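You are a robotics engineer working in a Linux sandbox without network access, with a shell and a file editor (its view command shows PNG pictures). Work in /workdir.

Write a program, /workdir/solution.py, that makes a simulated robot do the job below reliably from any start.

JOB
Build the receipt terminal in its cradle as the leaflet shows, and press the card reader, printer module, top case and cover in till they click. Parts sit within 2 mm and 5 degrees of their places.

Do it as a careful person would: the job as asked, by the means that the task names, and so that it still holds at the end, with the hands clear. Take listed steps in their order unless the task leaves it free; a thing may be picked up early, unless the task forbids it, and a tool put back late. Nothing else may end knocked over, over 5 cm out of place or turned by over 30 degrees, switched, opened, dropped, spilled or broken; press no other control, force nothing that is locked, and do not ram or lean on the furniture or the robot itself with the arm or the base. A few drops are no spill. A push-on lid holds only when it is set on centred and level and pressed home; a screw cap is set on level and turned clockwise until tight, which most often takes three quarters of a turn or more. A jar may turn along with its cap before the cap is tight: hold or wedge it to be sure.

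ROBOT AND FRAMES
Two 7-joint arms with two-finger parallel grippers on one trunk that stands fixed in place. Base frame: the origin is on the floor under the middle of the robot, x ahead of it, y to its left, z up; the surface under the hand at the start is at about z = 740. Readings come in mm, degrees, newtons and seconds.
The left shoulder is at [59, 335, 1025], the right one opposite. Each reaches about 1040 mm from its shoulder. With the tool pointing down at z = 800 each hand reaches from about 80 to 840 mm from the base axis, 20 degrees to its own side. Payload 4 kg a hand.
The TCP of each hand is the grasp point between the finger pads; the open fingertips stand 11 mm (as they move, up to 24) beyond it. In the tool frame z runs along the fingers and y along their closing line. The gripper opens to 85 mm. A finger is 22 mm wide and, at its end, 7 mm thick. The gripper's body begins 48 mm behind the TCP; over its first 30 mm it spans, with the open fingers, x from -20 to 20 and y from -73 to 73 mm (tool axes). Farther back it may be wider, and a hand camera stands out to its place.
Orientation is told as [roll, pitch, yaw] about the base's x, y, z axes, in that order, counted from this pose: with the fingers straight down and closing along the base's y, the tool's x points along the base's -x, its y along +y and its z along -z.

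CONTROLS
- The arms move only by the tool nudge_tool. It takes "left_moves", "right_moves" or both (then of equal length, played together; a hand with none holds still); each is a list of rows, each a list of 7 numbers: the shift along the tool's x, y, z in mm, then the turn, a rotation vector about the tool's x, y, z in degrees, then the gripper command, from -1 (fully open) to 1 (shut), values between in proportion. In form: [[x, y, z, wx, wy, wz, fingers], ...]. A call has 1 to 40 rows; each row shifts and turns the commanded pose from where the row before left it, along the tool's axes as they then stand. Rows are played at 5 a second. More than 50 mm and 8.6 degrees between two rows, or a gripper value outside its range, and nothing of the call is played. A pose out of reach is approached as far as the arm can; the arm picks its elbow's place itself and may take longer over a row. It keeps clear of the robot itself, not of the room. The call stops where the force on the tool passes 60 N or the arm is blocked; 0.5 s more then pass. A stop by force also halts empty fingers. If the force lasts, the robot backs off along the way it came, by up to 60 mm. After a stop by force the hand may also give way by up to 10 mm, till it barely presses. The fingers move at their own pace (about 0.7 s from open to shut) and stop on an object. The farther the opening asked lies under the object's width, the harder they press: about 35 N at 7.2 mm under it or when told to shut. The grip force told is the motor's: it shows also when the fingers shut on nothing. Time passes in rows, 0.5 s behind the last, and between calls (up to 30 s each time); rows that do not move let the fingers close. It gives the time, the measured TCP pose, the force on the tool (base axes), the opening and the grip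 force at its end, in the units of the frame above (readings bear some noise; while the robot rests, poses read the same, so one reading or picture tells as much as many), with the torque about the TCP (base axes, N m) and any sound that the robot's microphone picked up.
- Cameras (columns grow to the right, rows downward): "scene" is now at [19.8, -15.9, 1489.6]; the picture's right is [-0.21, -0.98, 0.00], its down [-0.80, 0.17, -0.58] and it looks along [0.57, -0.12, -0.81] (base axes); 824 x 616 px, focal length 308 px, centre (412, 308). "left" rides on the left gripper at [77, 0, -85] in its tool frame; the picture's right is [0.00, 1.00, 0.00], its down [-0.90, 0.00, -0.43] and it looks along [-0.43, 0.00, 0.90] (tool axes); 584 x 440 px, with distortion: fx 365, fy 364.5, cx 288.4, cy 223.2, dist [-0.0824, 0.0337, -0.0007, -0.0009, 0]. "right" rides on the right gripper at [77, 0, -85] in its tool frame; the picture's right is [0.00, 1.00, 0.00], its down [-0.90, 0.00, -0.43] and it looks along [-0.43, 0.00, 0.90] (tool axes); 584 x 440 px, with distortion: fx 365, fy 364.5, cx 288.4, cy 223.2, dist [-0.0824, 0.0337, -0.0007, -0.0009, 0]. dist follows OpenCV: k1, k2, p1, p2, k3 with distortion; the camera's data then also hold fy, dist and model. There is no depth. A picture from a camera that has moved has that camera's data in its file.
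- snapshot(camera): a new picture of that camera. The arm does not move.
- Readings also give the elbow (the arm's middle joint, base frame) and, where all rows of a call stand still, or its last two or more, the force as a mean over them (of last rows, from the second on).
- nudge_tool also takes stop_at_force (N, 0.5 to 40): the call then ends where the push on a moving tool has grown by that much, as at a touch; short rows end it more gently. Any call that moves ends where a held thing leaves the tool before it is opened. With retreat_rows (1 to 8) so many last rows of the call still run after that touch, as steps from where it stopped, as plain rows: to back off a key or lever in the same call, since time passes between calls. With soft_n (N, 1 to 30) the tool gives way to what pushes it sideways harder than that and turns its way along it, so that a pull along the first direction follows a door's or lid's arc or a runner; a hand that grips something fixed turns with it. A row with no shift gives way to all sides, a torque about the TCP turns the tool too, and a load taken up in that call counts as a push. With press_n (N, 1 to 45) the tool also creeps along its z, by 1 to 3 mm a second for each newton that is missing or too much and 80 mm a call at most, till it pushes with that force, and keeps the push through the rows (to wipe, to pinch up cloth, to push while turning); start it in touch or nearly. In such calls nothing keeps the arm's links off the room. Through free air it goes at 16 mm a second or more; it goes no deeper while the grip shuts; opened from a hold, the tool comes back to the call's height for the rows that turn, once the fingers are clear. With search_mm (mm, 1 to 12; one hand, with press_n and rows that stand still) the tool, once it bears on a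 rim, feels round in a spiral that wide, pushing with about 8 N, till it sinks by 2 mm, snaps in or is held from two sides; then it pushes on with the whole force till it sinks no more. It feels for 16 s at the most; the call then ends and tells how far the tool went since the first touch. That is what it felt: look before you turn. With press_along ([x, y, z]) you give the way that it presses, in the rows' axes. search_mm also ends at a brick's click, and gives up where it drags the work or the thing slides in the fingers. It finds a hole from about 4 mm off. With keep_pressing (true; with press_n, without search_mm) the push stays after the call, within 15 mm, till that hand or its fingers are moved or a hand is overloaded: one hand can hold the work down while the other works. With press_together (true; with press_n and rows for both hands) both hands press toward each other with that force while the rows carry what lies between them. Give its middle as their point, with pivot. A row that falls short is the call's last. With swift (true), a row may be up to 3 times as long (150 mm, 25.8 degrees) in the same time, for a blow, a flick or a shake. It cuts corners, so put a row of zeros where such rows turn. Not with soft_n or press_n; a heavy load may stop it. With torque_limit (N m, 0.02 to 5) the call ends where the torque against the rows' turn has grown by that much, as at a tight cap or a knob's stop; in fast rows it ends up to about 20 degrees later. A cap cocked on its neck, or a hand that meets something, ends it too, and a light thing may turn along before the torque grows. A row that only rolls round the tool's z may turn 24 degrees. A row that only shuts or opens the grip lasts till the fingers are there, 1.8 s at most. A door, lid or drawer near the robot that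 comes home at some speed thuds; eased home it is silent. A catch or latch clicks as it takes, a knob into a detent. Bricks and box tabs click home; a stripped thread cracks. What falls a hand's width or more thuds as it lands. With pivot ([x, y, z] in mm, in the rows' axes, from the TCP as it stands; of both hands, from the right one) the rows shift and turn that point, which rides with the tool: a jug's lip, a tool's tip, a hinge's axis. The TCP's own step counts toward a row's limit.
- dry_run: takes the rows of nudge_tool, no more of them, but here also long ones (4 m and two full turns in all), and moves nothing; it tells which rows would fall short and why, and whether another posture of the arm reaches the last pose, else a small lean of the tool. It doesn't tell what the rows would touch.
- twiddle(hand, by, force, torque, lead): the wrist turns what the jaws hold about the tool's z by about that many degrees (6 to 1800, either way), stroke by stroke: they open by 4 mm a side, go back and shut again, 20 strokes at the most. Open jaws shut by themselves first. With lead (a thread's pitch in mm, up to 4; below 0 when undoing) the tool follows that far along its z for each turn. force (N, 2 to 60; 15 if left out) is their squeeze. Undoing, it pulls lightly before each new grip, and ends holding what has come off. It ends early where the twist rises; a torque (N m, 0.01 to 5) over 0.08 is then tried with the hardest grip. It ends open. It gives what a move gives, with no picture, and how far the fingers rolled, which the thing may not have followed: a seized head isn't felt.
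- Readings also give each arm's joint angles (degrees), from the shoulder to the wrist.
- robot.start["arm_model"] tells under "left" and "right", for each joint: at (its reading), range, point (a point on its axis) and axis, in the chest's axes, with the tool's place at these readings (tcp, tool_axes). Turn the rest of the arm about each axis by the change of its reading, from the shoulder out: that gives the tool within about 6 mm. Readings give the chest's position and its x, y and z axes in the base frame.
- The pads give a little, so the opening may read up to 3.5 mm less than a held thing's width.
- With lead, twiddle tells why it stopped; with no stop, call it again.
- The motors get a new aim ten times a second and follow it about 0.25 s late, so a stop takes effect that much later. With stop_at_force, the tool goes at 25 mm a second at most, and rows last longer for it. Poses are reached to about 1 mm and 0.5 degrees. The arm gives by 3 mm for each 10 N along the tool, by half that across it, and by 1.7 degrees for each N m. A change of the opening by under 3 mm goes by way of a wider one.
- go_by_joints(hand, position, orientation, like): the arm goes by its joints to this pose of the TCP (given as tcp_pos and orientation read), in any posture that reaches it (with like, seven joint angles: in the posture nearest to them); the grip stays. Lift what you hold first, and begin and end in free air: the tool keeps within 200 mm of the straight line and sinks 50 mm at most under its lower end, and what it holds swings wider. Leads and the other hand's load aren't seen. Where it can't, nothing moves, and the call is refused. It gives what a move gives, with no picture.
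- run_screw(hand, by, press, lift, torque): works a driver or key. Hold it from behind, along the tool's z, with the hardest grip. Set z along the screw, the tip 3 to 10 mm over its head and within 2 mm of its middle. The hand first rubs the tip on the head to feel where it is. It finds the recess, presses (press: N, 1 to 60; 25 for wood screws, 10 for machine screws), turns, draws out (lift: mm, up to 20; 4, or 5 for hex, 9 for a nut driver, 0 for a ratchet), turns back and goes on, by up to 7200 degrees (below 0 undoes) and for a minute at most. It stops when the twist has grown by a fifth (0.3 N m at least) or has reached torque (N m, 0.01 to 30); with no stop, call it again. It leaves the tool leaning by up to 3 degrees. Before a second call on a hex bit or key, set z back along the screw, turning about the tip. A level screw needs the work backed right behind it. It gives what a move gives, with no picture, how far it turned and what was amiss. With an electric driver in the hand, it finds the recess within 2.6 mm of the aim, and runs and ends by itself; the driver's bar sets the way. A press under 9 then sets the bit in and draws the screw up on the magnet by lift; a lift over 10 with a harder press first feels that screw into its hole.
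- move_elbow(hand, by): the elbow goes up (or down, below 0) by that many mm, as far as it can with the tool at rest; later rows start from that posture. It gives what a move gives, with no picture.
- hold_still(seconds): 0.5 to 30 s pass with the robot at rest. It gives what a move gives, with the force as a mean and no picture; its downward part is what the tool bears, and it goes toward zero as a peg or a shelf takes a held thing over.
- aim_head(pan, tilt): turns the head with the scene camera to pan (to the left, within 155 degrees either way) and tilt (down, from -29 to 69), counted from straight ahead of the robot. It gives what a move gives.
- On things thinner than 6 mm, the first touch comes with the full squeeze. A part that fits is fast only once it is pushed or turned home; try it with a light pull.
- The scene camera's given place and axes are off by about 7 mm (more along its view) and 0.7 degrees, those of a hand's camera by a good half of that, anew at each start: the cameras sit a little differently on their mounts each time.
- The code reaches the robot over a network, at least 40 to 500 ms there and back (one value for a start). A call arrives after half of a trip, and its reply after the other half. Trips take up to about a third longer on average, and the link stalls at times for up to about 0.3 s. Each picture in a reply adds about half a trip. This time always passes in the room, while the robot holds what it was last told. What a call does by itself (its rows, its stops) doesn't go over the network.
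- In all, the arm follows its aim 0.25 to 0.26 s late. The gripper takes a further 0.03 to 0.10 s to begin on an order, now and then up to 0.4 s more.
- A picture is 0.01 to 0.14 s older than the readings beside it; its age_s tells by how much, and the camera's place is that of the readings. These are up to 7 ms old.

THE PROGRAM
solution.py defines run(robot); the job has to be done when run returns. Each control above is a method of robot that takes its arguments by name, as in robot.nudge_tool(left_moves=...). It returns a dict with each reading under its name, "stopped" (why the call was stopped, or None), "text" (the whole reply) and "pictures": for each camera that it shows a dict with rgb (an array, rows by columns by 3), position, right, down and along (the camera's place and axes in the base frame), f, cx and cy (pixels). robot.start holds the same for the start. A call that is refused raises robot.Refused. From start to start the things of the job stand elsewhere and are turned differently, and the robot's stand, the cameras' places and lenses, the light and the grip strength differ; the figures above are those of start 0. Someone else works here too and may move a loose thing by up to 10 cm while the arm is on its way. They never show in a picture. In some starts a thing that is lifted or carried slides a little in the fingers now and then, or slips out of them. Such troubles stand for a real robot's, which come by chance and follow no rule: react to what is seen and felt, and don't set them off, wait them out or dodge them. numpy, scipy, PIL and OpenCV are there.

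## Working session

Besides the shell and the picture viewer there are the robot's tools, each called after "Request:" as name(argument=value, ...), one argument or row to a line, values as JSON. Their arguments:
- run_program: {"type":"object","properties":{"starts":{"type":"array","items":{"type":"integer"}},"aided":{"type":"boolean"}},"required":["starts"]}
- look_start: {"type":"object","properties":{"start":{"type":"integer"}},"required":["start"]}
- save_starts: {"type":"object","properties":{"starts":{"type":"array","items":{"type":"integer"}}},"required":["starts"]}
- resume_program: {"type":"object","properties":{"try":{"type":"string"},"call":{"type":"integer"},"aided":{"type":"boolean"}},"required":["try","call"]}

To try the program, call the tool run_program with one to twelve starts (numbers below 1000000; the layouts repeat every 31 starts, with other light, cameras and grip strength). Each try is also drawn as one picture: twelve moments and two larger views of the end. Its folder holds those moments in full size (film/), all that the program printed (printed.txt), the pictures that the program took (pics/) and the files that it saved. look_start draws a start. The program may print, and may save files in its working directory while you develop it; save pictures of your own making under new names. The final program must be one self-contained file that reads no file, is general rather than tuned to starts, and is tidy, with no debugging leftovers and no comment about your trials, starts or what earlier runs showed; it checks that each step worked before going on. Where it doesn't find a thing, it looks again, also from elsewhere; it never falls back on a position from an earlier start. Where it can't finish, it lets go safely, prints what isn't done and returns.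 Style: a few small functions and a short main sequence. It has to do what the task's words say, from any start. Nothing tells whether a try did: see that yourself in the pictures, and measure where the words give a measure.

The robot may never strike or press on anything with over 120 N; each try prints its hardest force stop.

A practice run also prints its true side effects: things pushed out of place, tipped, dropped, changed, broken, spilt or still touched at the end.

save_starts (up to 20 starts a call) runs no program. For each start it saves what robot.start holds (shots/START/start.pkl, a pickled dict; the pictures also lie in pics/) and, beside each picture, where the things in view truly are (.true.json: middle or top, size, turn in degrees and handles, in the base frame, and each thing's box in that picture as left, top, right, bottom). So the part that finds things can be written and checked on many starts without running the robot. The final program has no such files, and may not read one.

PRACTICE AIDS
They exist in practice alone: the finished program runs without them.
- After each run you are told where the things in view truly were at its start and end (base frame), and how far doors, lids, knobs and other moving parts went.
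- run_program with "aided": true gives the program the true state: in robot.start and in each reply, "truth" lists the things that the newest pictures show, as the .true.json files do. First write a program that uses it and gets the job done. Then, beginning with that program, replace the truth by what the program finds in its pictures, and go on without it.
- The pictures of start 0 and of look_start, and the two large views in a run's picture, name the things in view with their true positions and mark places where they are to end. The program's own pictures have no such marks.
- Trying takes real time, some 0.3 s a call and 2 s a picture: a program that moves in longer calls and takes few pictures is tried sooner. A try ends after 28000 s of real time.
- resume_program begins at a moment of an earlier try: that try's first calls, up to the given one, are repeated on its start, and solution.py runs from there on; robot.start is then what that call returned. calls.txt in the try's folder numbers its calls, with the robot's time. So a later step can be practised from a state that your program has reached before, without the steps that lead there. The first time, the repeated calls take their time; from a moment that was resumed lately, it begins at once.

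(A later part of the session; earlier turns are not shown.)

```bash
cd /workdir; cat dev/p3_motion.py dev/p4_find.py
```

```text
# ---------------------------------------------------------------- moving

DOWN = np.diag([-1.0, 1, -1, 1])
CAMERA = np.array([[0, -0.9026, -0.4305, 77], [1, 0, 0, 0], [0, -0.4305, 0.9026, -85], [0, 0, 0, 1]])
WRIST, ARM_REACH = 309.5, 718
POSTURE = [-18, 12, 0, 109, 0, 58, 158]


class Trouble(Exception):
    """A step did not work, and may be tried again."""


class Stuck(Exception):
    """The job cannot go on."""


def tool_pose(position, spin, lean=(0, 0, 0)):
    """The tool pointing down, spun about the vertical and then leant by a rotation vector."""
    return pose(position, lean) @ flat(0, 0, 0, spin) @ DOWN


def lean_of(tool):
    return unit(np.cross(tool[:3, 2], (0, 0, 1))) * tilt_of(tool @ DOWN)


class Hand:
    """One arm with its gripper and camera; aim is the pose that it was last told, tool the one that it reads."""

    def __init__(self, robot, side):
        self.robot, self.side, self.sign = robot, side, 1 if side == "left" else -1
        self.shoulder = np.array([59, 335 * self.sign, 1025])
        self.opening, self.correction, self.clicks, self.load = 85, np.eye(4), 0, None
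        self.read(robot.start)
        self.aim = self.tool

    def read(self, reply):
        turn = Rotation.from_euler("xyz", reply[self.side + "_orientation"], degrees=True).as_rotvec(degrees=True)
        self.tool = pose(reply[self.side + "_tcp_pos"], turn) @ DOWN
        self.width, self.roll = reply[self.side + "_grip_width"], reply[self.side + "_joint angles"][6]
        self.reply = reply
        self.listen(reply)

    def listen(self, reply):
        """Count the catches that take, less those that let go."""
        heard = str(reply.get("heard"))
        self.clicks += heard.count("snap") - heard.count("pop")

    def stretch(self, tool):
        """From the shoulder to the wrist."""
        return apply(tool, (0, 0, -WRIST)) - self.shoulder

    def spin_of(self, tool, roll=0):
        """The tool's spin, counted as the last joint has to follow it, and that joint's angle (near roll)."""
        stretch = self.stretch(tool)
        middle = np.degrees(np.arctan2(stretch[1], stretch[0])) + self.sign * (175 - roll)
        beyond = wrap(yaw_of(pose(turn=-lean_of(tool)) @ tool @ DOWN) - middle)
        return middle + beyond, roll - self.sign * beyond

    def reaches(self, tool):
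        stretch = self.stretch(tool)
        return 330 < np.linalg.norm(stretch) < ARM_REACH and stretch[0] > 150 and abs(self.spin_of(tool)[1]) < 173

    def rows_to(self, targets, step):
        """Rows that lead from the aim through the targets."""
        poses, last = [self.aim], np.r_[self.aim[:3, 3], self.spin_of(self.aim, self.roll)[0], lean_of(self.aim)]
        for target in targets:
            goal = np.r_[target[:3, 3], self.spin_of(target)[0], lean_of(target)]
            if abs(wrap(goal[3] - last[3])) < 10 and np.linalg.norm(goal[:3] - last[:3]) < 100:
                goal[3] = last[3] + wrap(goal[3] - last[3])
            count = 1 + int(max(np.linalg.norm(goal[:3] - last[:3]) / step, np.linalg.norm(goal[3:] - last[3:]) / 8))
            poses += [tool_pose(p[:3], p[3], p[4:]) for p in np.linspace(last, goal, count + 1)[1:]]
            last = goal
        steps = [inv(a) @ b for a, b in zip(poses, poses[1:])]
        return [[*map(float, (*step[:3, 3], *turn_of(step), 1 - self.opening / 42.5))] for step in steps]

    def play(self, rows, **options):
        """Play the rows; tells whether they ran to their end."""
        for first in range(0, len(rows), 40):
            self.read(self.robot.nudge_tool(**{self.side + "_moves": rows[first:first + 40]}, **options))
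            if self.load and "left the tool" in str(self.reply["stopped"]):
                raise Trouble(f"the {self.load.part.name} has slipped out")
            if self.reply["stopped"]:
                return False
        return True

    def move(self, *targets, step=40):
        """Go through free air."""
        for _ in range(2):
            done = self.play(self.rows_to(targets, step))
            miss, turn = gap(self.tool, targets[-1])
            if done and miss < 3 and turn < 1.5:
                self.aim = targets[-1]
                return
            self.aim, targets = self.tool, targets[-1:]
            if not done:
                break
        if miss > 6 or turn > 3:
            raise Trouble(f"the {self.side} hand did not get to its place ({self.reply['stopped']})")

    def creep(self, target, force=5, step=2):
        """Go slowly until something pushes back with this force; tells whether something did."""
        done = self.play(self.rows_to([target], step), stop_at_force=force)
        self.aim = target if done else self.tool
        return not done

    def settle(self):
        self.read(self.robot.hold_still(seconds=0.5))

    def trim(self, target, within):
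        """Close in on a near target; each move misses by a little, and the shorter it is the less."""
        for _ in range(4):
            near = np.all(np.abs(self.tool[:3, 3] - target[:3, 3]) < (within, within, 0.6))
            if near and gap(self.tool, target)[1] < 1 or np.linalg.norm(self.reply[self.side + "_force"]) > 6:
                break
            self.aim = self.tool
            self.move(target, step=5)
        self.aim = self.tool

    def push(self, depth):
        """Aim this far below where the tool stands and back; the arm's give makes a force of about 1.5 N a mm."""
        self.aim = self.tool
        deep = raised(self.aim, -depth)
        self.play(self.rows_to([deep, deep, self.aim], 2.5))
        self.aim = self.tool

    def grip(self, opening):
        self.opening = float(np.clip(opening, 0, 85))
        self.play([[0, 0, 0, 0, 0, 0, 1 - self.opening / 42.5]])

    def holds_something(self):
        return self.width > self.opening + 1.5

    def look(self):
        self.settle()
        reply = self.robot.snapshot(camera=self.side)
        self.listen(reply)
        data, self.aim = dict(reply["pictures"][self.side], position=(self.tool @ CAMERA)[:3, 3]), self.tool
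        return Picture(data, self.correction, [(finger_shape(self.width), self.tool)])

    def viewpoint(self, point, distance, roll=140):
        """A pose, as upright as the arm's reach allows, from which the camera faces this point."""
        away = unit((point - self.shoulder) * (1, 1, 0))
        spin = np.degrees(np.arctan2(away[1], away[0])) + self.sign * (175 - roll)
        for lean in range(0, 50, 3):
            tool = tool_pose((0, 0, 0), spin, lean * np.cross(away, (0, 0, 1)))
            tool[:3, 3] = point - apply(tool @ CAMERA, (0, 0, distance))
            if np.linalg.norm(self.stretch(tool)) < ARM_REACH - 10:
                break
        return tool

    def unwind(self):
        """Go by the joints to the hand's own side, into a posture that leaves every joint room to turn."""
        for x, y, z in ((400, 440, 980), (380, 340, 1050), (480, 400, 1000)):
            with contextlib.suppress(self.robot.Refused):
                self.read(self.robot.go_by_joints(hand=self.side, position=[x, y * self.sign, z],
                                                  orientation=[0, 0, 40 * self.sign], like=POSTURE))
                self.aim = self.tool
                return

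    def park(self):
        """Rise and stand by at the hand's own side."""
        spin = self.sign * np.clip(self.sign * self.spin_of(self.aim, self.roll)[0], 40, 320)
        aside = tool_pose((400, 440 * self.sign, 960), spin)
        if gap(self.aim, aside)[0] > 10:
            self.move(raised(self.aim, max(0, 850 - self.aim[2, 3])), aside)


# ---------------------------------------------------------------- finding

BENCH_HEIGHT = 740
TABLE = [(BENCH, flat(0, 0, BENCH_HEIGHT))]
ON_PLANE, FREE = np.array([1, 1, 0, 0, 0, 1]), np.ones(6)
CELL = 2.5
UPRIGHT, OVERTURNED = (0, 0, 0), ((180, 0, 0), (90, 0, 0), (-90, 0, 0), (0, 90, 0), (0, -90, 0))


def tone(colours):
    """Colours on a scale on which hue counts for more than shade."""
    logs = np.log(colours.astype(np.float32) + 30)
    return logs - 0.7 * logs.mean(-1, keepdims=True) - 1.4


def likeness(picture, shape, where, scene):
    """How well the picture's colours agree with the shape standing there (1 at best), by how much that is better
    than with the scene alone, and what share of the shape is in view."""
    spans, up = list(np.linspace(shape.low - 7, shape.high + 7, 40).T), np.abs(where[2, :3]).argmax()
    spans[up] = shape.top if tilt_of(where) < 45 else shape.middle[up]
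    pixels = picture.project(apply(where, np.stack(np.meshgrid(*spans), -1).reshape(-1, 3)))
    pixels = pixels[picture.shows(pixels[None])[0]]
    if len(pixels) < 300:
        return 0.0, 0.0, 0.0
    (own, depth, _), (rest, behind, _) = (render(things, picture.pose[:3, 3], picture.rays(pixels))
                                          for things in ([(shape, where)], scene))
    tones = map(tone, (picture.sample(pixels[None])[0], np.where((depth < behind)[:, None], own, rest), rest))
    seen, drawn, without = (unit((a - a.mean(0)).ravel()) for a in tones)
    return seen @ drawn, seen @ drawn - max(seen @ without, 0), len(pixels) / 40 ** 2


def mean_likeness(pictures, shape, where, scene):
    """The same over several pictures, with the share of the one that shows most."""
    alike, gain, shares = np.transpose([likeness(picture, shape, where, scene) for picture in pictures])
    return *np.array([alike, gain]) @ shares / (shares.sum() + 1e-9), shares.max()


def measure(pictures, shape, starts, scene, spread):
    """Fit the shape from each of these poses; returns the best pose and its merit, from edges and colours together."""
    results = []
    for start in starts:
        where, support = fit(pictures, shape, start, scene, spread)
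        alike, gain, share = mean_likeness(pictures, shape, where, scene)
        merit = (alike + support) / 2 * np.clip(gain / 0.12, 0, 1) * min(share / 0.7, 1)
        sunk = max(BENCH_HEIGHT - 2 - shape.lowest(where), 0)
        results.append((where, merit - min(tilt_of(where), 30) / 1000 - sunk / 50))
    return best_of(results)


def best_of(results):
    return max(results, key=lambda result: result[1], default=(None, 0.0))


def both_ways(where):
    return [where, where @ flat(0, 0, 0, 180)]


@functools.cache
def top_view(shape, yaw):
    """The shape on the bench from straight above: three planes of contrast, rows along x and columns along y."""
    where = flat(0, 0, 0, yaw) @ shape.laid(UPRIGHT)
    half = np.abs(apply(where, shape.corners)).max(0) + 7
    x, y = (np.arange(-round(h / CELL), round(h / CELL) + 1) * CELL for h in half[:2])
    view = tone(cv2.GaussianBlur(from_above([(shape, where), (BENCH, np.eye(4))], x, y)[0], (0, 0), 0.6))
    return (view - view.mean((0, 1))).transpose(2, 0, 1)


def match_maps(picture, shape, grid):
    """For each heading, how like the shape's top view the picture is round each point of this level grid."""
    pixels = picture.project(grid)
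    view, shown = tone(cv2.GaussianBlur(picture.sample(pixels), (0, 0), 0.6)), picture.shows(pixels)
    view[~shown] = np.median(view[shown], axis=0)
    spectrum, squares, maps = rfft2(view.transpose(2, 0, 1)), np.sum(view ** 2, 2), []
    for yaw in range(0, 360, 12):
        template = top_view(shape, yaw)
        size = np.array(template.shape[1:])
        product = irfft2(np.sum(spectrum * rfft2(template, view.shape[:2]).conj(), 0)) / size.prod()
        means, power = (cv2.blur(a, size[::-1].tolist()) for a in (view, squares))
        drawn = 3 * np.mean(template ** 2)
        seen = np.maximum(power - np.einsum("rck,rck->rc", means, means), 0.2 * drawn)
        maps.append(np.pad(product[:1 - size[0], :1 - size[1]], np.c_[size // 2, size // 2]) / np.sqrt(drawn * seen))
    return np.array(maps)


def sightings(picture, shape, height):
    """Where the picture looks most like the shape standing level at this height, as (match, pose)."""
    eye, ahead = picture.pose[:3, 3], picture.pose[:3, 2]
    middle = eye + ahead * (height + shape.top - eye[2]) / ahead[2]
    grid = middle + CELL * np.dstack([*np.indices((256, 256)) - 128, np.zeros((256, 256))])
    maps = match_maps(picture, shape, grid)
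    best, yaws = maps.max(0), 12 * maps.argmax(0)
    peaks = zip(*np.nonzero((best == cv2.dilate(best, np.ones((11, 11)))) & (best > 0.12)))
    return [(best[peak], flat(*grid[peak][:2], height, yaws[peak]) @ shape.laid(UPRIGHT)) for peak in peaks]


def detect(pictures, shape, heights, scene, allowed=lambda where: True):
    """The shape's most likely level pose in any one of these pictures, among those allowed, and its merit."""
    found = [(match, where, picture) for picture in pictures for height in heights
             for match, where in sightings(picture, shape, height) if allowed(where)]
    results = []
    for _, where, picture in sorted(found, key=lambda sighting: -sighting[0])[:16]:
        results.append(measure([picture], shape, both_ways(where), scene, (4, 4, 0, 0, 0, 6)))
        if len(results) > 3 and best_of(results)[1] > 0.7:
            break
    return best_of(results)


@functools.cache
def aspects(shape):
    """Lines of sight from all sides, each with points spread over what shows of the shape, their solids and area."""
    radius, result = np.linalg.norm(shape.size) / 2, []
    plane = np.stack(np.meshgrid(*[np.linspace(-radius, radius, 36)] * 2), -1).reshape(-1, 2)
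    for *across, sight in Rotation.random(500, 0).as_matrix():
        origins = shape.middle + radius * sight + plane @ across
        depth, solid, _ = shape.cast(origins, np.tile(-sight, (len(origins), 1)))
        hits = np.flatnonzero(depth < np.inf)
        some = np.resize(np.random.default_rng(0).permutation(hits), 120)
        result.append((sight, origins[some] - depth[some, None] * sight - shape.middle, solid[some], len(hits)))
    return [np.array(column) for column in zip(*result)]


def colour_clues(picture, shape, scene):
    """For every other pixel, how much better each solid's colour explains it than the scene, and the scene's depth."""
    pixels = np.stack(np.meshgrid(*(np.arange(0, size, 2) for size in picture.rgb.shape[1::-1])), -1)
    drawn, depth, _ = render(scene, picture.pose[:3, 3], picture.rays(pixels))
    seen, drawn = picture.sample(pixels), drawn.reshape(*pixels.shape[:2], 3)
    seen = tone(seen * np.median(drawn.sum(2) / (seen.sum(2) + 1)))
    misfits = np.log1p([70 * np.sum((seen - tone(colour)) ** 2, 2) for colour in (drawn, *0.9 * shape.colours)])
    clues = (misfits[0] - misfits[1:]) * picture.shows(pixels)
    clues[:, [0, -1]] = clues[:, :, [0, -1]] = 0
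    return clues, depth.reshape(pixels.shape[:2])


def cells_at(coordinates, table):
    """The indices of the table's cells, each two units wide, at these coordinates."""
    return tuple(np.moveaxis(np.clip(coordinates / 2 + 0.5, 0, np.array(table.shape) - 1).astype(int), -1, 0))


class Search:
    """Tries many poses of a shape at once, given as middles and rotation matrices, on the colours of some pictures."""

    def __init__(self, pictures, shape, scene):
        self.shape, self.views = shape, [(picture, *colour_clues(picture, shape, scene)) for picture in pictures]
        self.corner = apply(pictures[0].pose, (0, 0, 220))[:2] - 240
        self.floor = cv2.erode(from_above(scene, *(self.corner[:, None] + np.arange(0, 480, 2)))[1], np.ones((4, 4)))

    def height_of(self, points):
        return points[..., 2] - self.floor[cells_at(points[..., :2] - self.corner, self.floor)]

    def likely_places(self, points, count):
        """Those of the points that are in the open and show the most of the shape's colours round them."""
        points, size = points[self.height_of(points) > 0], [int(np.median(self.shape.size) / 2)] * 2
        shares = np.bincount(aspects(self.shape)[2].ravel(), minlength=len(self.shape.solids))
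        heat = sum(cv2.blur(np.log(np.average(np.exp(clues), 0, shares)), size)
                   [cells_at(picture.project(points)[:, ::-1], depth)] for picture, clues, depth in self.views)
        return points[np.argsort(-heat)[:count]]

    def rate(self, middles, turns):
        """Lift each pose out of the things under it; returns the middles and how well the pictures bear them out."""
        outline = self.shape.points[::len(self.shape.points) // 80] - self.shape.middle
        sunk = -self.height_of(outline @ turns.transpose(0, 2, 1) + middles[:, None]).min(1)
        middles, scores = middles + np.outer(np.maximum(sunk - 1, 0), (0, 0, 1)), 0
        sights, points, solids, areas = aspects(self.shape)
        for picture, clues, depth in self.views:
            eye = picture.pose[:3, 3]
            side = (np.einsum("nij,ni->nj", turns, eye - middles) @ sights.T).argmax(1)
            world = points[side] @ turns.transpose(0, 2, 1) + middles[:, None]
            cells = cells_at(picture.project(world)[..., ::-1], depth)
            in_front = np.linalg.norm(world - eye, axis=2) < depth[cells] + 3
            scores += areas[side] * np.mean(clues[(solids[side], *cells)] * in_front, 1)
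        return middles, scores

    def rough_poses(self):
        """Distinct poses that suit the pictures, the best first: random ones, each bettered by smaller and smaller steps."""
        random = np.random.default_rng(0)
        middles = self.likely_places(random.uniform((80, 80, 0), (400, 400, 85), (200000, 3)) + (*self.corner, BENCH_HEIGHT), 4000)
        turns, scatter = Rotation.random(len(middles), 0).as_matrix(), 10.0
        for count in (500, 300, 200, 150, 100, 80, 60, 50, 50, 50):
            shifts, twists = random.standard_normal((2, 12, len(middles), 3)) * (np.arange(12) > 0)[:, None, None]
            turns = np.array([Rotation.from_rotvec(0.35 * scatter * twist).as_matrix() @ turns for twist in twists])
            middles, scores = map(np.array, zip(*map(self.rate, middles + 5 * min(scatter, 1) * shifts, turns)))
            order = np.argsort(-scores.max(0))[:count]
            best = scores.argmax(0)[order], order
            middles, turns, scatter = middles[best], turns[best], min(0.8 * scatter, 1.2)
        poses = []
        for middle, turn in zip(middles, Rotation.from_matrix(turns).as_rotvec(degrees=True)):
            where = pose(middle, turn) @ pose(-self.shape.middle)
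            if all(np.any(np.greater(gap(where, other), (8, 20))) for other in poses):
                poses.append(where)
        return poses


def detect_askew(pictures, shape, scene, allowed):
    """The pose and merit of a shape that may lie anyhow and on other things, from views of one place from all sides."""
    results = []
    for start in [where for where in Search(pictures, shape, scene).rough_poses() if allowed(where)][:12]:
        results.append(measure(pictures, shape, [start], scene, (3, 3, 3, 7, 7, 7)))
        if len(results) > 3 and best_of(results)[1] > 0.75:
            break
    for where, _ in sorted(results, key=lambda result: -result[1])[:2]:
        flips = [moved(shape, where, np.r_[0, 0, 0, flip]) for flip in (UPRIGHT, *180 * np.eye(3))]
        results.append(measure(pictures, shape, flips, scene, (2, 2, 2, 4, 4, 4)))
    return best_of(results)
```

```bash
cd /workdir; cat dev/p5_work.py
```

```text
# ---------------------------------------------------------------- the parts

@dataclass(frozen=True)
class Grip:
    """A hold on a part, in the part's axes."""
    tips: tuple                  # where the fingertips are
    axis: int                    # the axis along which they close
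    width: float
    lean: float = 24             # how far the hand may lean about that axis
    cost: float = 0
    up: tuple = field(default=(0, 0, 1), compare=False)

    def tool(self, flip, lean):
        """The tool's pose; flip (1 or -1) tells which way round the hand stands."""
        tips, closing = np.eye(4), flip * np.eye(3)[self.axis]
        tips[:3] = np.c_[np.cross(closing, self.up), closing, self.up, self.tips]
        leant = pose((0, 0, 11 * abs(np.sin(np.radians(lean)))), (0, lean, 0))
        return tips @ leant @ DOWN @ flat(0, 0, -tip_reach(self.width - 1))


@dataclass(eq=False)
class Part:
    """A part of the terminal and how it goes in."""
    name: str
    shape: Shape
    seat: tuple                  # its x and z in the case
    entry: float                 # the height over the seat at which it meets its neighbours
    grips: list                  # the holds for which the case has room
    press: tuple = None          # for a part that clicks, the x and z at which a fingertip can press it
    turns: tuple = (0,)          # the ways round that it may sit
    slant: float = 0             # how far behind the seat it has to come in
    landing: np.ndarray = field(default_factory=pose)    # where it is let go, seen from the seat
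    rest: float = 0              # how high over the bench it is laid out
    where: np.ndarray = None
    seated: bool = False
    doubts: int = 0              # how often it has been left in the case in vain
    missed: list = field(default_factory=list)           # the grips that have come to nothing

    def lies_flat(self):
        height = self.where[2, 3] - BENCH_HEIGHT
        return tilt_of(self.where) < 0.01 and min(abs(height), abs(height - self.rest)) < 0.01

    def spare_grips(self):
        """Holds across the whole part as it lies now, for setting it down in a better way."""
        shape, vertical = self.shape, self.where[2, :3]
        waist = (*shape.middle[:2], shape.solids[0][0][:, 2].mean())
        for axis in np.flatnonzero((shape.size < 80) & (np.abs(vertical) < 0.75)):
            along = unit(np.cross(np.eye(3)[axis], vertical))
            up = np.cross(along, np.eye(3)[axis])
            for shift, depth in itertools.product((0, -0.25, 0.25), (6, 2.7)):
                tips = (shape.middle if axis == 2 else waist) + shift * along * shape.size - depth * up
                yield Grip(tuple(np.round(2 * tips) / 2), axis, shape.size[axis], 45, 12 + 24 * abs(shift) - depth, up)


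def parts_list():
    """The parts in the leaflet's order."""
    nose_up = pose((13.6, 0, 0), (0, 12, 0)) @ flat(-14, 0, 0)
    return [
        Part("card reader", READER, (-77.8, 11), 5, [Grip((0, 0, 3.5), 0, 28, 9)], press=(0, 9.7), landing=nose_up),
        Part("battery", BATTERY, (-16, 11), 7, [Grip((-7, 0, 7.5), 1, 38, 21)]),
        Part("main board", BOARD, (-36, 30), 6, [Grip((0, 0, -4), 1, 56), Grip((0, 0, -0.7), 1, 56, 6, 5)], rest=14),
        Part("printer module", PRINTER, (69.5, 11), 24, [Grip((1.5, 0, 23), 1, 71)], press=(-16, 31.4)),
        Part("keypad", KEYPAD, (-68, 35.5), 8, [Grip((0, 0, 5.5), 0, 51.4, 12)]),
        Part("display", DISPLAY, (-3, 35.5), 8, [Grip((0, 0, -0.7), 1, 76, 6)], turns=(0, 180)),
        Part("top case", TOP_CASE, (-35.5, 30), 18, [Grip((-7, 0, 18), 1, 78, 18)], press=(6.5, 16.2)),
        Part("paper roll", ROLL, (78, 15.4), 26, [Grip((0, 0, 20), 1, 57), Grip((0, 0, 27.3), 1, 57, 0, 60)],
             turns=(0, 180), landing=flat(0, 0, 7.1)),
        Part("cover", COVER, (69.5, 30), 24, [Grip((0, 0, 26), 1, 32), Grip((0, 0, 26), 0, 12, 24, 5)],
             press=(0, 35), slant=1.4)]


class Bench:
    """What is known of the things on the bench; the case lies in the cradle with a little play."""

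    def __init__(self, robot):
        self.hands, self.parts = [Hand(robot, "left"), Hand(robot, "right")], parts_list()
        self.cradle, self.case, self.fixtures, self.shaken = None, None, [], False

    def scene(self, without=None):
        things = [*TABLE, (NEST, self.cradle), (CASE, self.case), *self.fixtures]
        things += [(part.shape, part.where) for part in self.parts]
        return [(shape, where) for shape, where in things if shape is not without and where is not None]

    def backdrop(self):
        return [(LEAFLET, self.cradle), (WALL, self.cradle)]

    def seats(self, part):
        return [self.case @ flat(part.seat[0], 0, part.seat[1], turn) for turn in part.turns]

    def carry_height(self, part):
        return max(apply(where, shape.corners)[:, 2].max() for shape, where in self.scene(part.shape)) + 22

    def clicks(self):
        """The clicks heard beyond those of the seated parts; below 0, one of these has come loose."""
        return sum(hand.clicks for hand in self.hands) - sum(part.seated for part in self.parts if part.press)

    def nearest_hand(self, point):
        return min(self.hands, key=lambda hand: np.linalg.norm(point - hand.shoulder))

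    def travel(self, hand, target):
        """Take the hand across the bench, with the other one out of the way and keeping off the leaflet."""
        self.hands[hand is self.hands[0]].park()
        limit = 700 if self.cradle is None else self.cradle[0, 3] + 130
        far = gap(hand.aim, target)[1] > 20 or abs(hand.aim[1, 3] - target[1, 3]) > 80
        hand.move(*(flat(limit - tool[0, 3], 0, 0) @ tool for tool in (hand.aim, target) if far and tool[0, 3] > limit),
                  target)

    def views(self, hand, point, rolls, distance=220):
        """Pictures of the point from the sides that these angles of the last joint give, as far as there is room."""
        pictures, hand.opening = [], 85
        for roll in rolls:
            tool = hand.viewpoint(point, distance, roll)
            if clearance(tool, 85, self.backdrop()) > 15:
                self.travel(hand, tool)
                pictures.append(hand.look())
        return pictures


# ---------------------------------------------------------------- surveying

def survey(bench):
    """Pictures of the whole bench from both hands."""
    pictures = []
    for hand in bench.hands:
        hand.opening = 85
        for x, y in ((420, 340), (650, 330), (650, 110), (420, 110)):
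            bench.travel(hand, tool_pose((x, y * hand.sign, 1005), 15 * hand.sign * (y > 200)))
            pictures.append((hand, hand.look()))
    return pictures


def calibrate_hand(bench, hand):
    """Look at the cradle from all round, to learn where it is and how the camera sits on the hand."""
    views = ((150, 260, -60), (100, 190, 60), (40, 260, 60), (-20, 190, -60), (-80, 260, -60), (-140, 190, 60))
    for _ in range(3):
        pictures = [picture for roll, distance, x in views
                    for picture in bench.views(hand, apply(bench.cradle, (x, 0, 20)), [roll], distance)]
        hand.correction, bench.cradle, miss = calibrate(pictures, bench.cradle)
        note("calibrated", hand.side, six(hand.correction), six(bench.cradle), round(miss, 2))
        if miss < 0.5:
            return
    raise Stuck(f"the {hand.side} camera's pictures of the cradle do not agree")


def open_ground(bench, part, ruled_out=()):
    """A test for the places where the part could be: round the cradle, off the leaflets, and not in another thing."""
    others = [other.where for other in bench.parts if other is not part and other.where is not None and not other.seated]

    def allowed(where):
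        x, y, _ = apply(inv(bench.cradle) @ where, part.shape.middle)
        in_cradle = abs(x) < 118 and abs(y) < 52 and part.shape.lowest(where) < BENCH_HEIGHT + 5
        in_leaflet = x > 195 and (abs(y) < 205 or y < -370)
        return (abs(y) < 500 and not in_cradle and not in_leaflet
                and all(gap(where, other)[0] > 25 for other in (*others, *ruled_out)))

    return allowed


def spot_part(bench, part, pictures, ruled_out=()):
    """Pick the part out in pictures of the whole bench; a faint likeness counts only where it is known to be missing."""
    heights = {BENCH_HEIGHT, BENCH_HEIGHT + part.rest}
    where, merit = detect(pictures, part.shape, heights, bench.scene(part.shape), open_ground(bench, part, ruled_out))
    note("spotted", part.name, where is not None and six(where), round(merit, 2))
    if merit > (0.2 if ruled_out else 0.5):
        part.where = where


def get_bearings(bench):
    """Find the cradle, calibrate both cameras on it and find the parts."""
    for hand in bench.hands:
        hand.unwind()
    for _ in range(2):
        views = survey(bench)
        where, merit = detect([picture for _, picture in views], CRADLE, [BENCH_HEIGHT], TABLE)
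        if merit > 0.5:
            break
    else:
        raise Stuck("the cradle is not to be seen")
    bench.cradle = where
    for hand in bench.hands[::-1]:
        calibrate_hand(bench, hand)
    bench.case = bench.cradle
    for hand, picture in views:
        picture.pose = picture.reported @ hand.correction
    for part in sorted(bench.parts, key=lambda part: part.shape is PRINTER):
        spot_part(bench, part, [picture for _, picture in views])
    bench.fixtures = [(BOARD_REST, part.where) for part in bench.parts if part.rest and part.where is not None]


def level_pose(part, where):
    """The nearest pose in which the part lies flat on the bench or on its rest."""
    x, y, z = apply(where, part.shape.middle) - part.shape.middle * (0, 0, 1)
    level = flat(x, y, min((BENCH_HEIGHT, BENCH_HEIGHT + part.rest), key=lambda height: abs(height - z)), yaw_of(where))
    return level @ flat(*-part.shape.middle[:2], 0)


def examine(bench, part, again=True):
    """Look for the part from close by, round where it is thought to be; tells whether it is there."""
    shape, scene = part.shape, bench.scene(part.shape)
    point = apply(level_pose(part, part.where), shape.middle)
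    hand = bench.nearest_hand(point)
    pictures = bench.views(hand, point, (20, 140)) or bench.views(hand, point, (175,), 300)
    where, merit = measure(pictures, shape, both_ways(level_pose(part, part.where)), scene, (4, 4, 0, 0, 0, 4))
    note("close", part.name, six(where), round(merit, 2))
    if merit < 0.62 or not part.lies_flat():
        pictures += bench.views(hand, point, (80, -100), 290)
        where, merit = detect_askew(pictures, shape, scene + bench.backdrop(), open_ground(bench, part))
        note("askew", part.name, where is not None and six(where), round(merit, 2))
        if where is not None:
            level, level_merit = measure(pictures, shape, both_ways(level_pose(part, where)), scene, 2 * ON_PLANE)
            note("level", six(level), round(level_merit, 2))
            where, merit = best_of([(where, merit), (level, level_merit + 0.04)])
    if again and merit > 0.35 and np.linalg.norm((apply(where, shape.middle) - point)[:2]) > 60:
        part.where = where
        return examine(bench, part, False)
    if merit < 0.52:
        return False
    spin = np.degrees(np.arctan2(where[2, 0], where[2, 2])) * (shape is ROLL)
    part.where = moved(shape, where, np.array((0, 0, 0, 0, spin, 0)))
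    return True


def locate(bench, part):
    """Measure where the part lies; if it is not where it was, look for it all over the bench and in the case."""
    ruled_out = []
    for attempt in range(5):
        if part.where is not None:
            if examine(bench, part):
                return
            ruled_out.append(part.where)
        if attempt in (1, 3):
            part.where = bench.cradle @ flat(55 * (attempt - 2), 0, 30)
        else:
            spot_part(bench, part, [picture for _, picture in survey(bench)], ruled_out)
    raise Stuck(f"the {part.name} is not to be seen")


# ---------------------------------------------------------------- planning

HAND_BODY = Shape(box((-20, 20), (-73, 73), (-78, -48), BLACK), box((-40, 100), (-40, 40), (-200, -70), BLACK))


@dataclass
class Plan:
    """One hand takes a part with this grip (tool is its pose in the part's axes) and brings it to the goal."""
    cost: float
    hand: Hand
    grip: Grip
    tool: np.ndarray
    goal: np.ndarray
    seats: bool


def clearance(tool, opening, things):
    """How far the hand stays from these things."""
    fingers, room = finger_shape(opening), np.inf
    points = np.vstack([fingers.corners, fingers.points[::3], HAND_BODY.points[::4]])
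    for shape, where in things:
        relative = inv(where) @ tool
        if np.linalg.norm(relative[:3, 3] - shape.middle) < 110 + 2 * tilt_of(tool @ DOWN) + np.linalg.norm(shape.size) / 2:
            room = min(room, shape.clearance(apply(relative, points)), fingers.clearance(apply(inv(relative), shape.points)))
    return room


def awkwardness(bench, hand, width, tool, lift, things=()):
    """The cost of holding a part with the tool at this pose, among these things; inf where the hand cannot."""
    above, lean = raised(tool, lift), max(tilt_of(tool @ DOWN) - 25, 0)
    if lean > 30 or finger_shape(width).lowest(tool) < BENCH_HEIGHT - 3 or HAND_BODY.lowest(tool) < BENCH_HEIGHT + 10:
        return np.inf
    opening = min(width + 6, 85)
    if not (hand.reaches(tool) and hand.reaches(above)) or clearance(tool, opening, bench.backdrop()) < 6:
        return np.inf
    stretch, roll = np.linalg.norm(hand.stretch(above)), abs(hand.spin_of(tool)[1]) + 1.5 * lean
    room, across = clearance(tool, opening, things), -hand.sign * tool[1, 3]
    return (3 * max(5 - room, 0) ** 2 + max(stretch - 690, 0) / 3 + max(roll - 155, 0) / 2 + max(across - 120, 0) / 4
            + lean / 2)


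def best_plan(bench, part, start, grips, goals, seats):
    """The best way to take the part in one of these grips from start to one of the goals, given as (pose, cost)."""
    best = Plan(np.inf, None, None, None, None, seats)
    height, things = bench.carry_height(part), bench.scene(part.shape)[1:]
    for share, grip, hand, flip in itertools.product(sorted(range(-6, 7), key=abs), grips, bench.hands, (1, -1)):
        tool = grip.tool(flip, share * grip.lean / 6)
        cost = grip.cost + 3 * abs(share) + 10 * part.missed.count(grip) ** 2
        if cost + min(extra for _, extra in goals) < best.cost:
            cost += awkwardness(bench, hand, grip.width, start @ tool, height - part.shape.lowest(start), things)
        for goal, extra in goals:
            if cost + extra < best.cost:
                end, near = (goal @ part.landing, ()) if seats else (goal, things)
                extra += awkwardness(bench, hand, grip.width, end @ tool, height - part.shape.lowest(end), near)
                best = min(best, Plan(cost + extra, hand, grip, tool, goal, seats), key=lambda plan: plan.cost)
    return best


def seating_plan(bench, part, start):
    return best_plan(bench, part, start, part.grips, [(seat, 0) for seat in bench.seats(part)], True)


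def shove_plan(bench, point, heading, length, things):
    """The best way to set the shut fingertips down behind a point and move them so far past it: cost, hand, pose, shift."""
    hand, way, options = bench.nearest_hand(point), bearing(heading), []
    for back, turn, *lean in itertools.product((20, 34), (0, 180), range(-30, 31, 15), range(0, -50, -9), [0]):
        tool = tool_pose(point - back * way, heading + turn, lean) @ flat(0, 0, -tip_reach(0))
        tool = raised(tool, point[2] - finger_shape(0).lowest(tool))
        cost = awkwardness(bench, hand, 0, tool, 55, things) + tilt_of(tool @ DOWN) / 4 + back / 10
        options.append((cost, hand, tool, (back + length) * way))
    return min(options, key=lambda option: option[0])


def free_places(bench, part):
    """The part at every heading on the roomiest spot in front of the cradle.

    An overturned part may also be set down on an edge, from which it falls on its feet, or on a side.
    """
    things = bench.scene(part.shape)[1:]

    def merit(point):
        room = min(np.linalg.norm(apply(where, shape.points)[:, :2] - point[:2], axis=1).min() for shape, where in things)
        return min(room - np.linalg.norm(part.shape.high[:2]), 45) - abs(point[1]) / 10 + point[0] / 50

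    spot = max((apply(bench.cradle, (x, y, 0)) for x in range(-250, -160, 20) for y in range(-300, 301, 20)), key=merit)
    turns = [UPRIGHT]
    if tilt_of(part.where) > 40:
        turns += [*OVERTURNED, *(share * np.array(turn) for turn in OVERTURNED[1:] for share in (0.55, 0.78))]
    return [flat(*spot, yaw) @ part.shape.laid(turn) for turn in turns for yaw in range(0, 360, 30)]


def choose_plan(bench, part):
    """Straight into the case if that goes well; else first to a spot from which it does."""
    plans = [seating_plan(bench, part, part.where)] if part.lies_flat() else []
    if not plans or plans[0].cost > 25:
        places = [(place, 25 + tilt_of(place) if tilt_of(place) > 1 else 10 + seating_plan(bench, part, place).cost)
                  for place in free_places(bench, part)]
        grips = [*part.grips * int(tilt_of(part.where) < 60), *part.spare_grips()]
        plans.append(best_plan(bench, part, part.where, grips, places, False))
    return min(plans, key=lambda plan: plan.cost)
```

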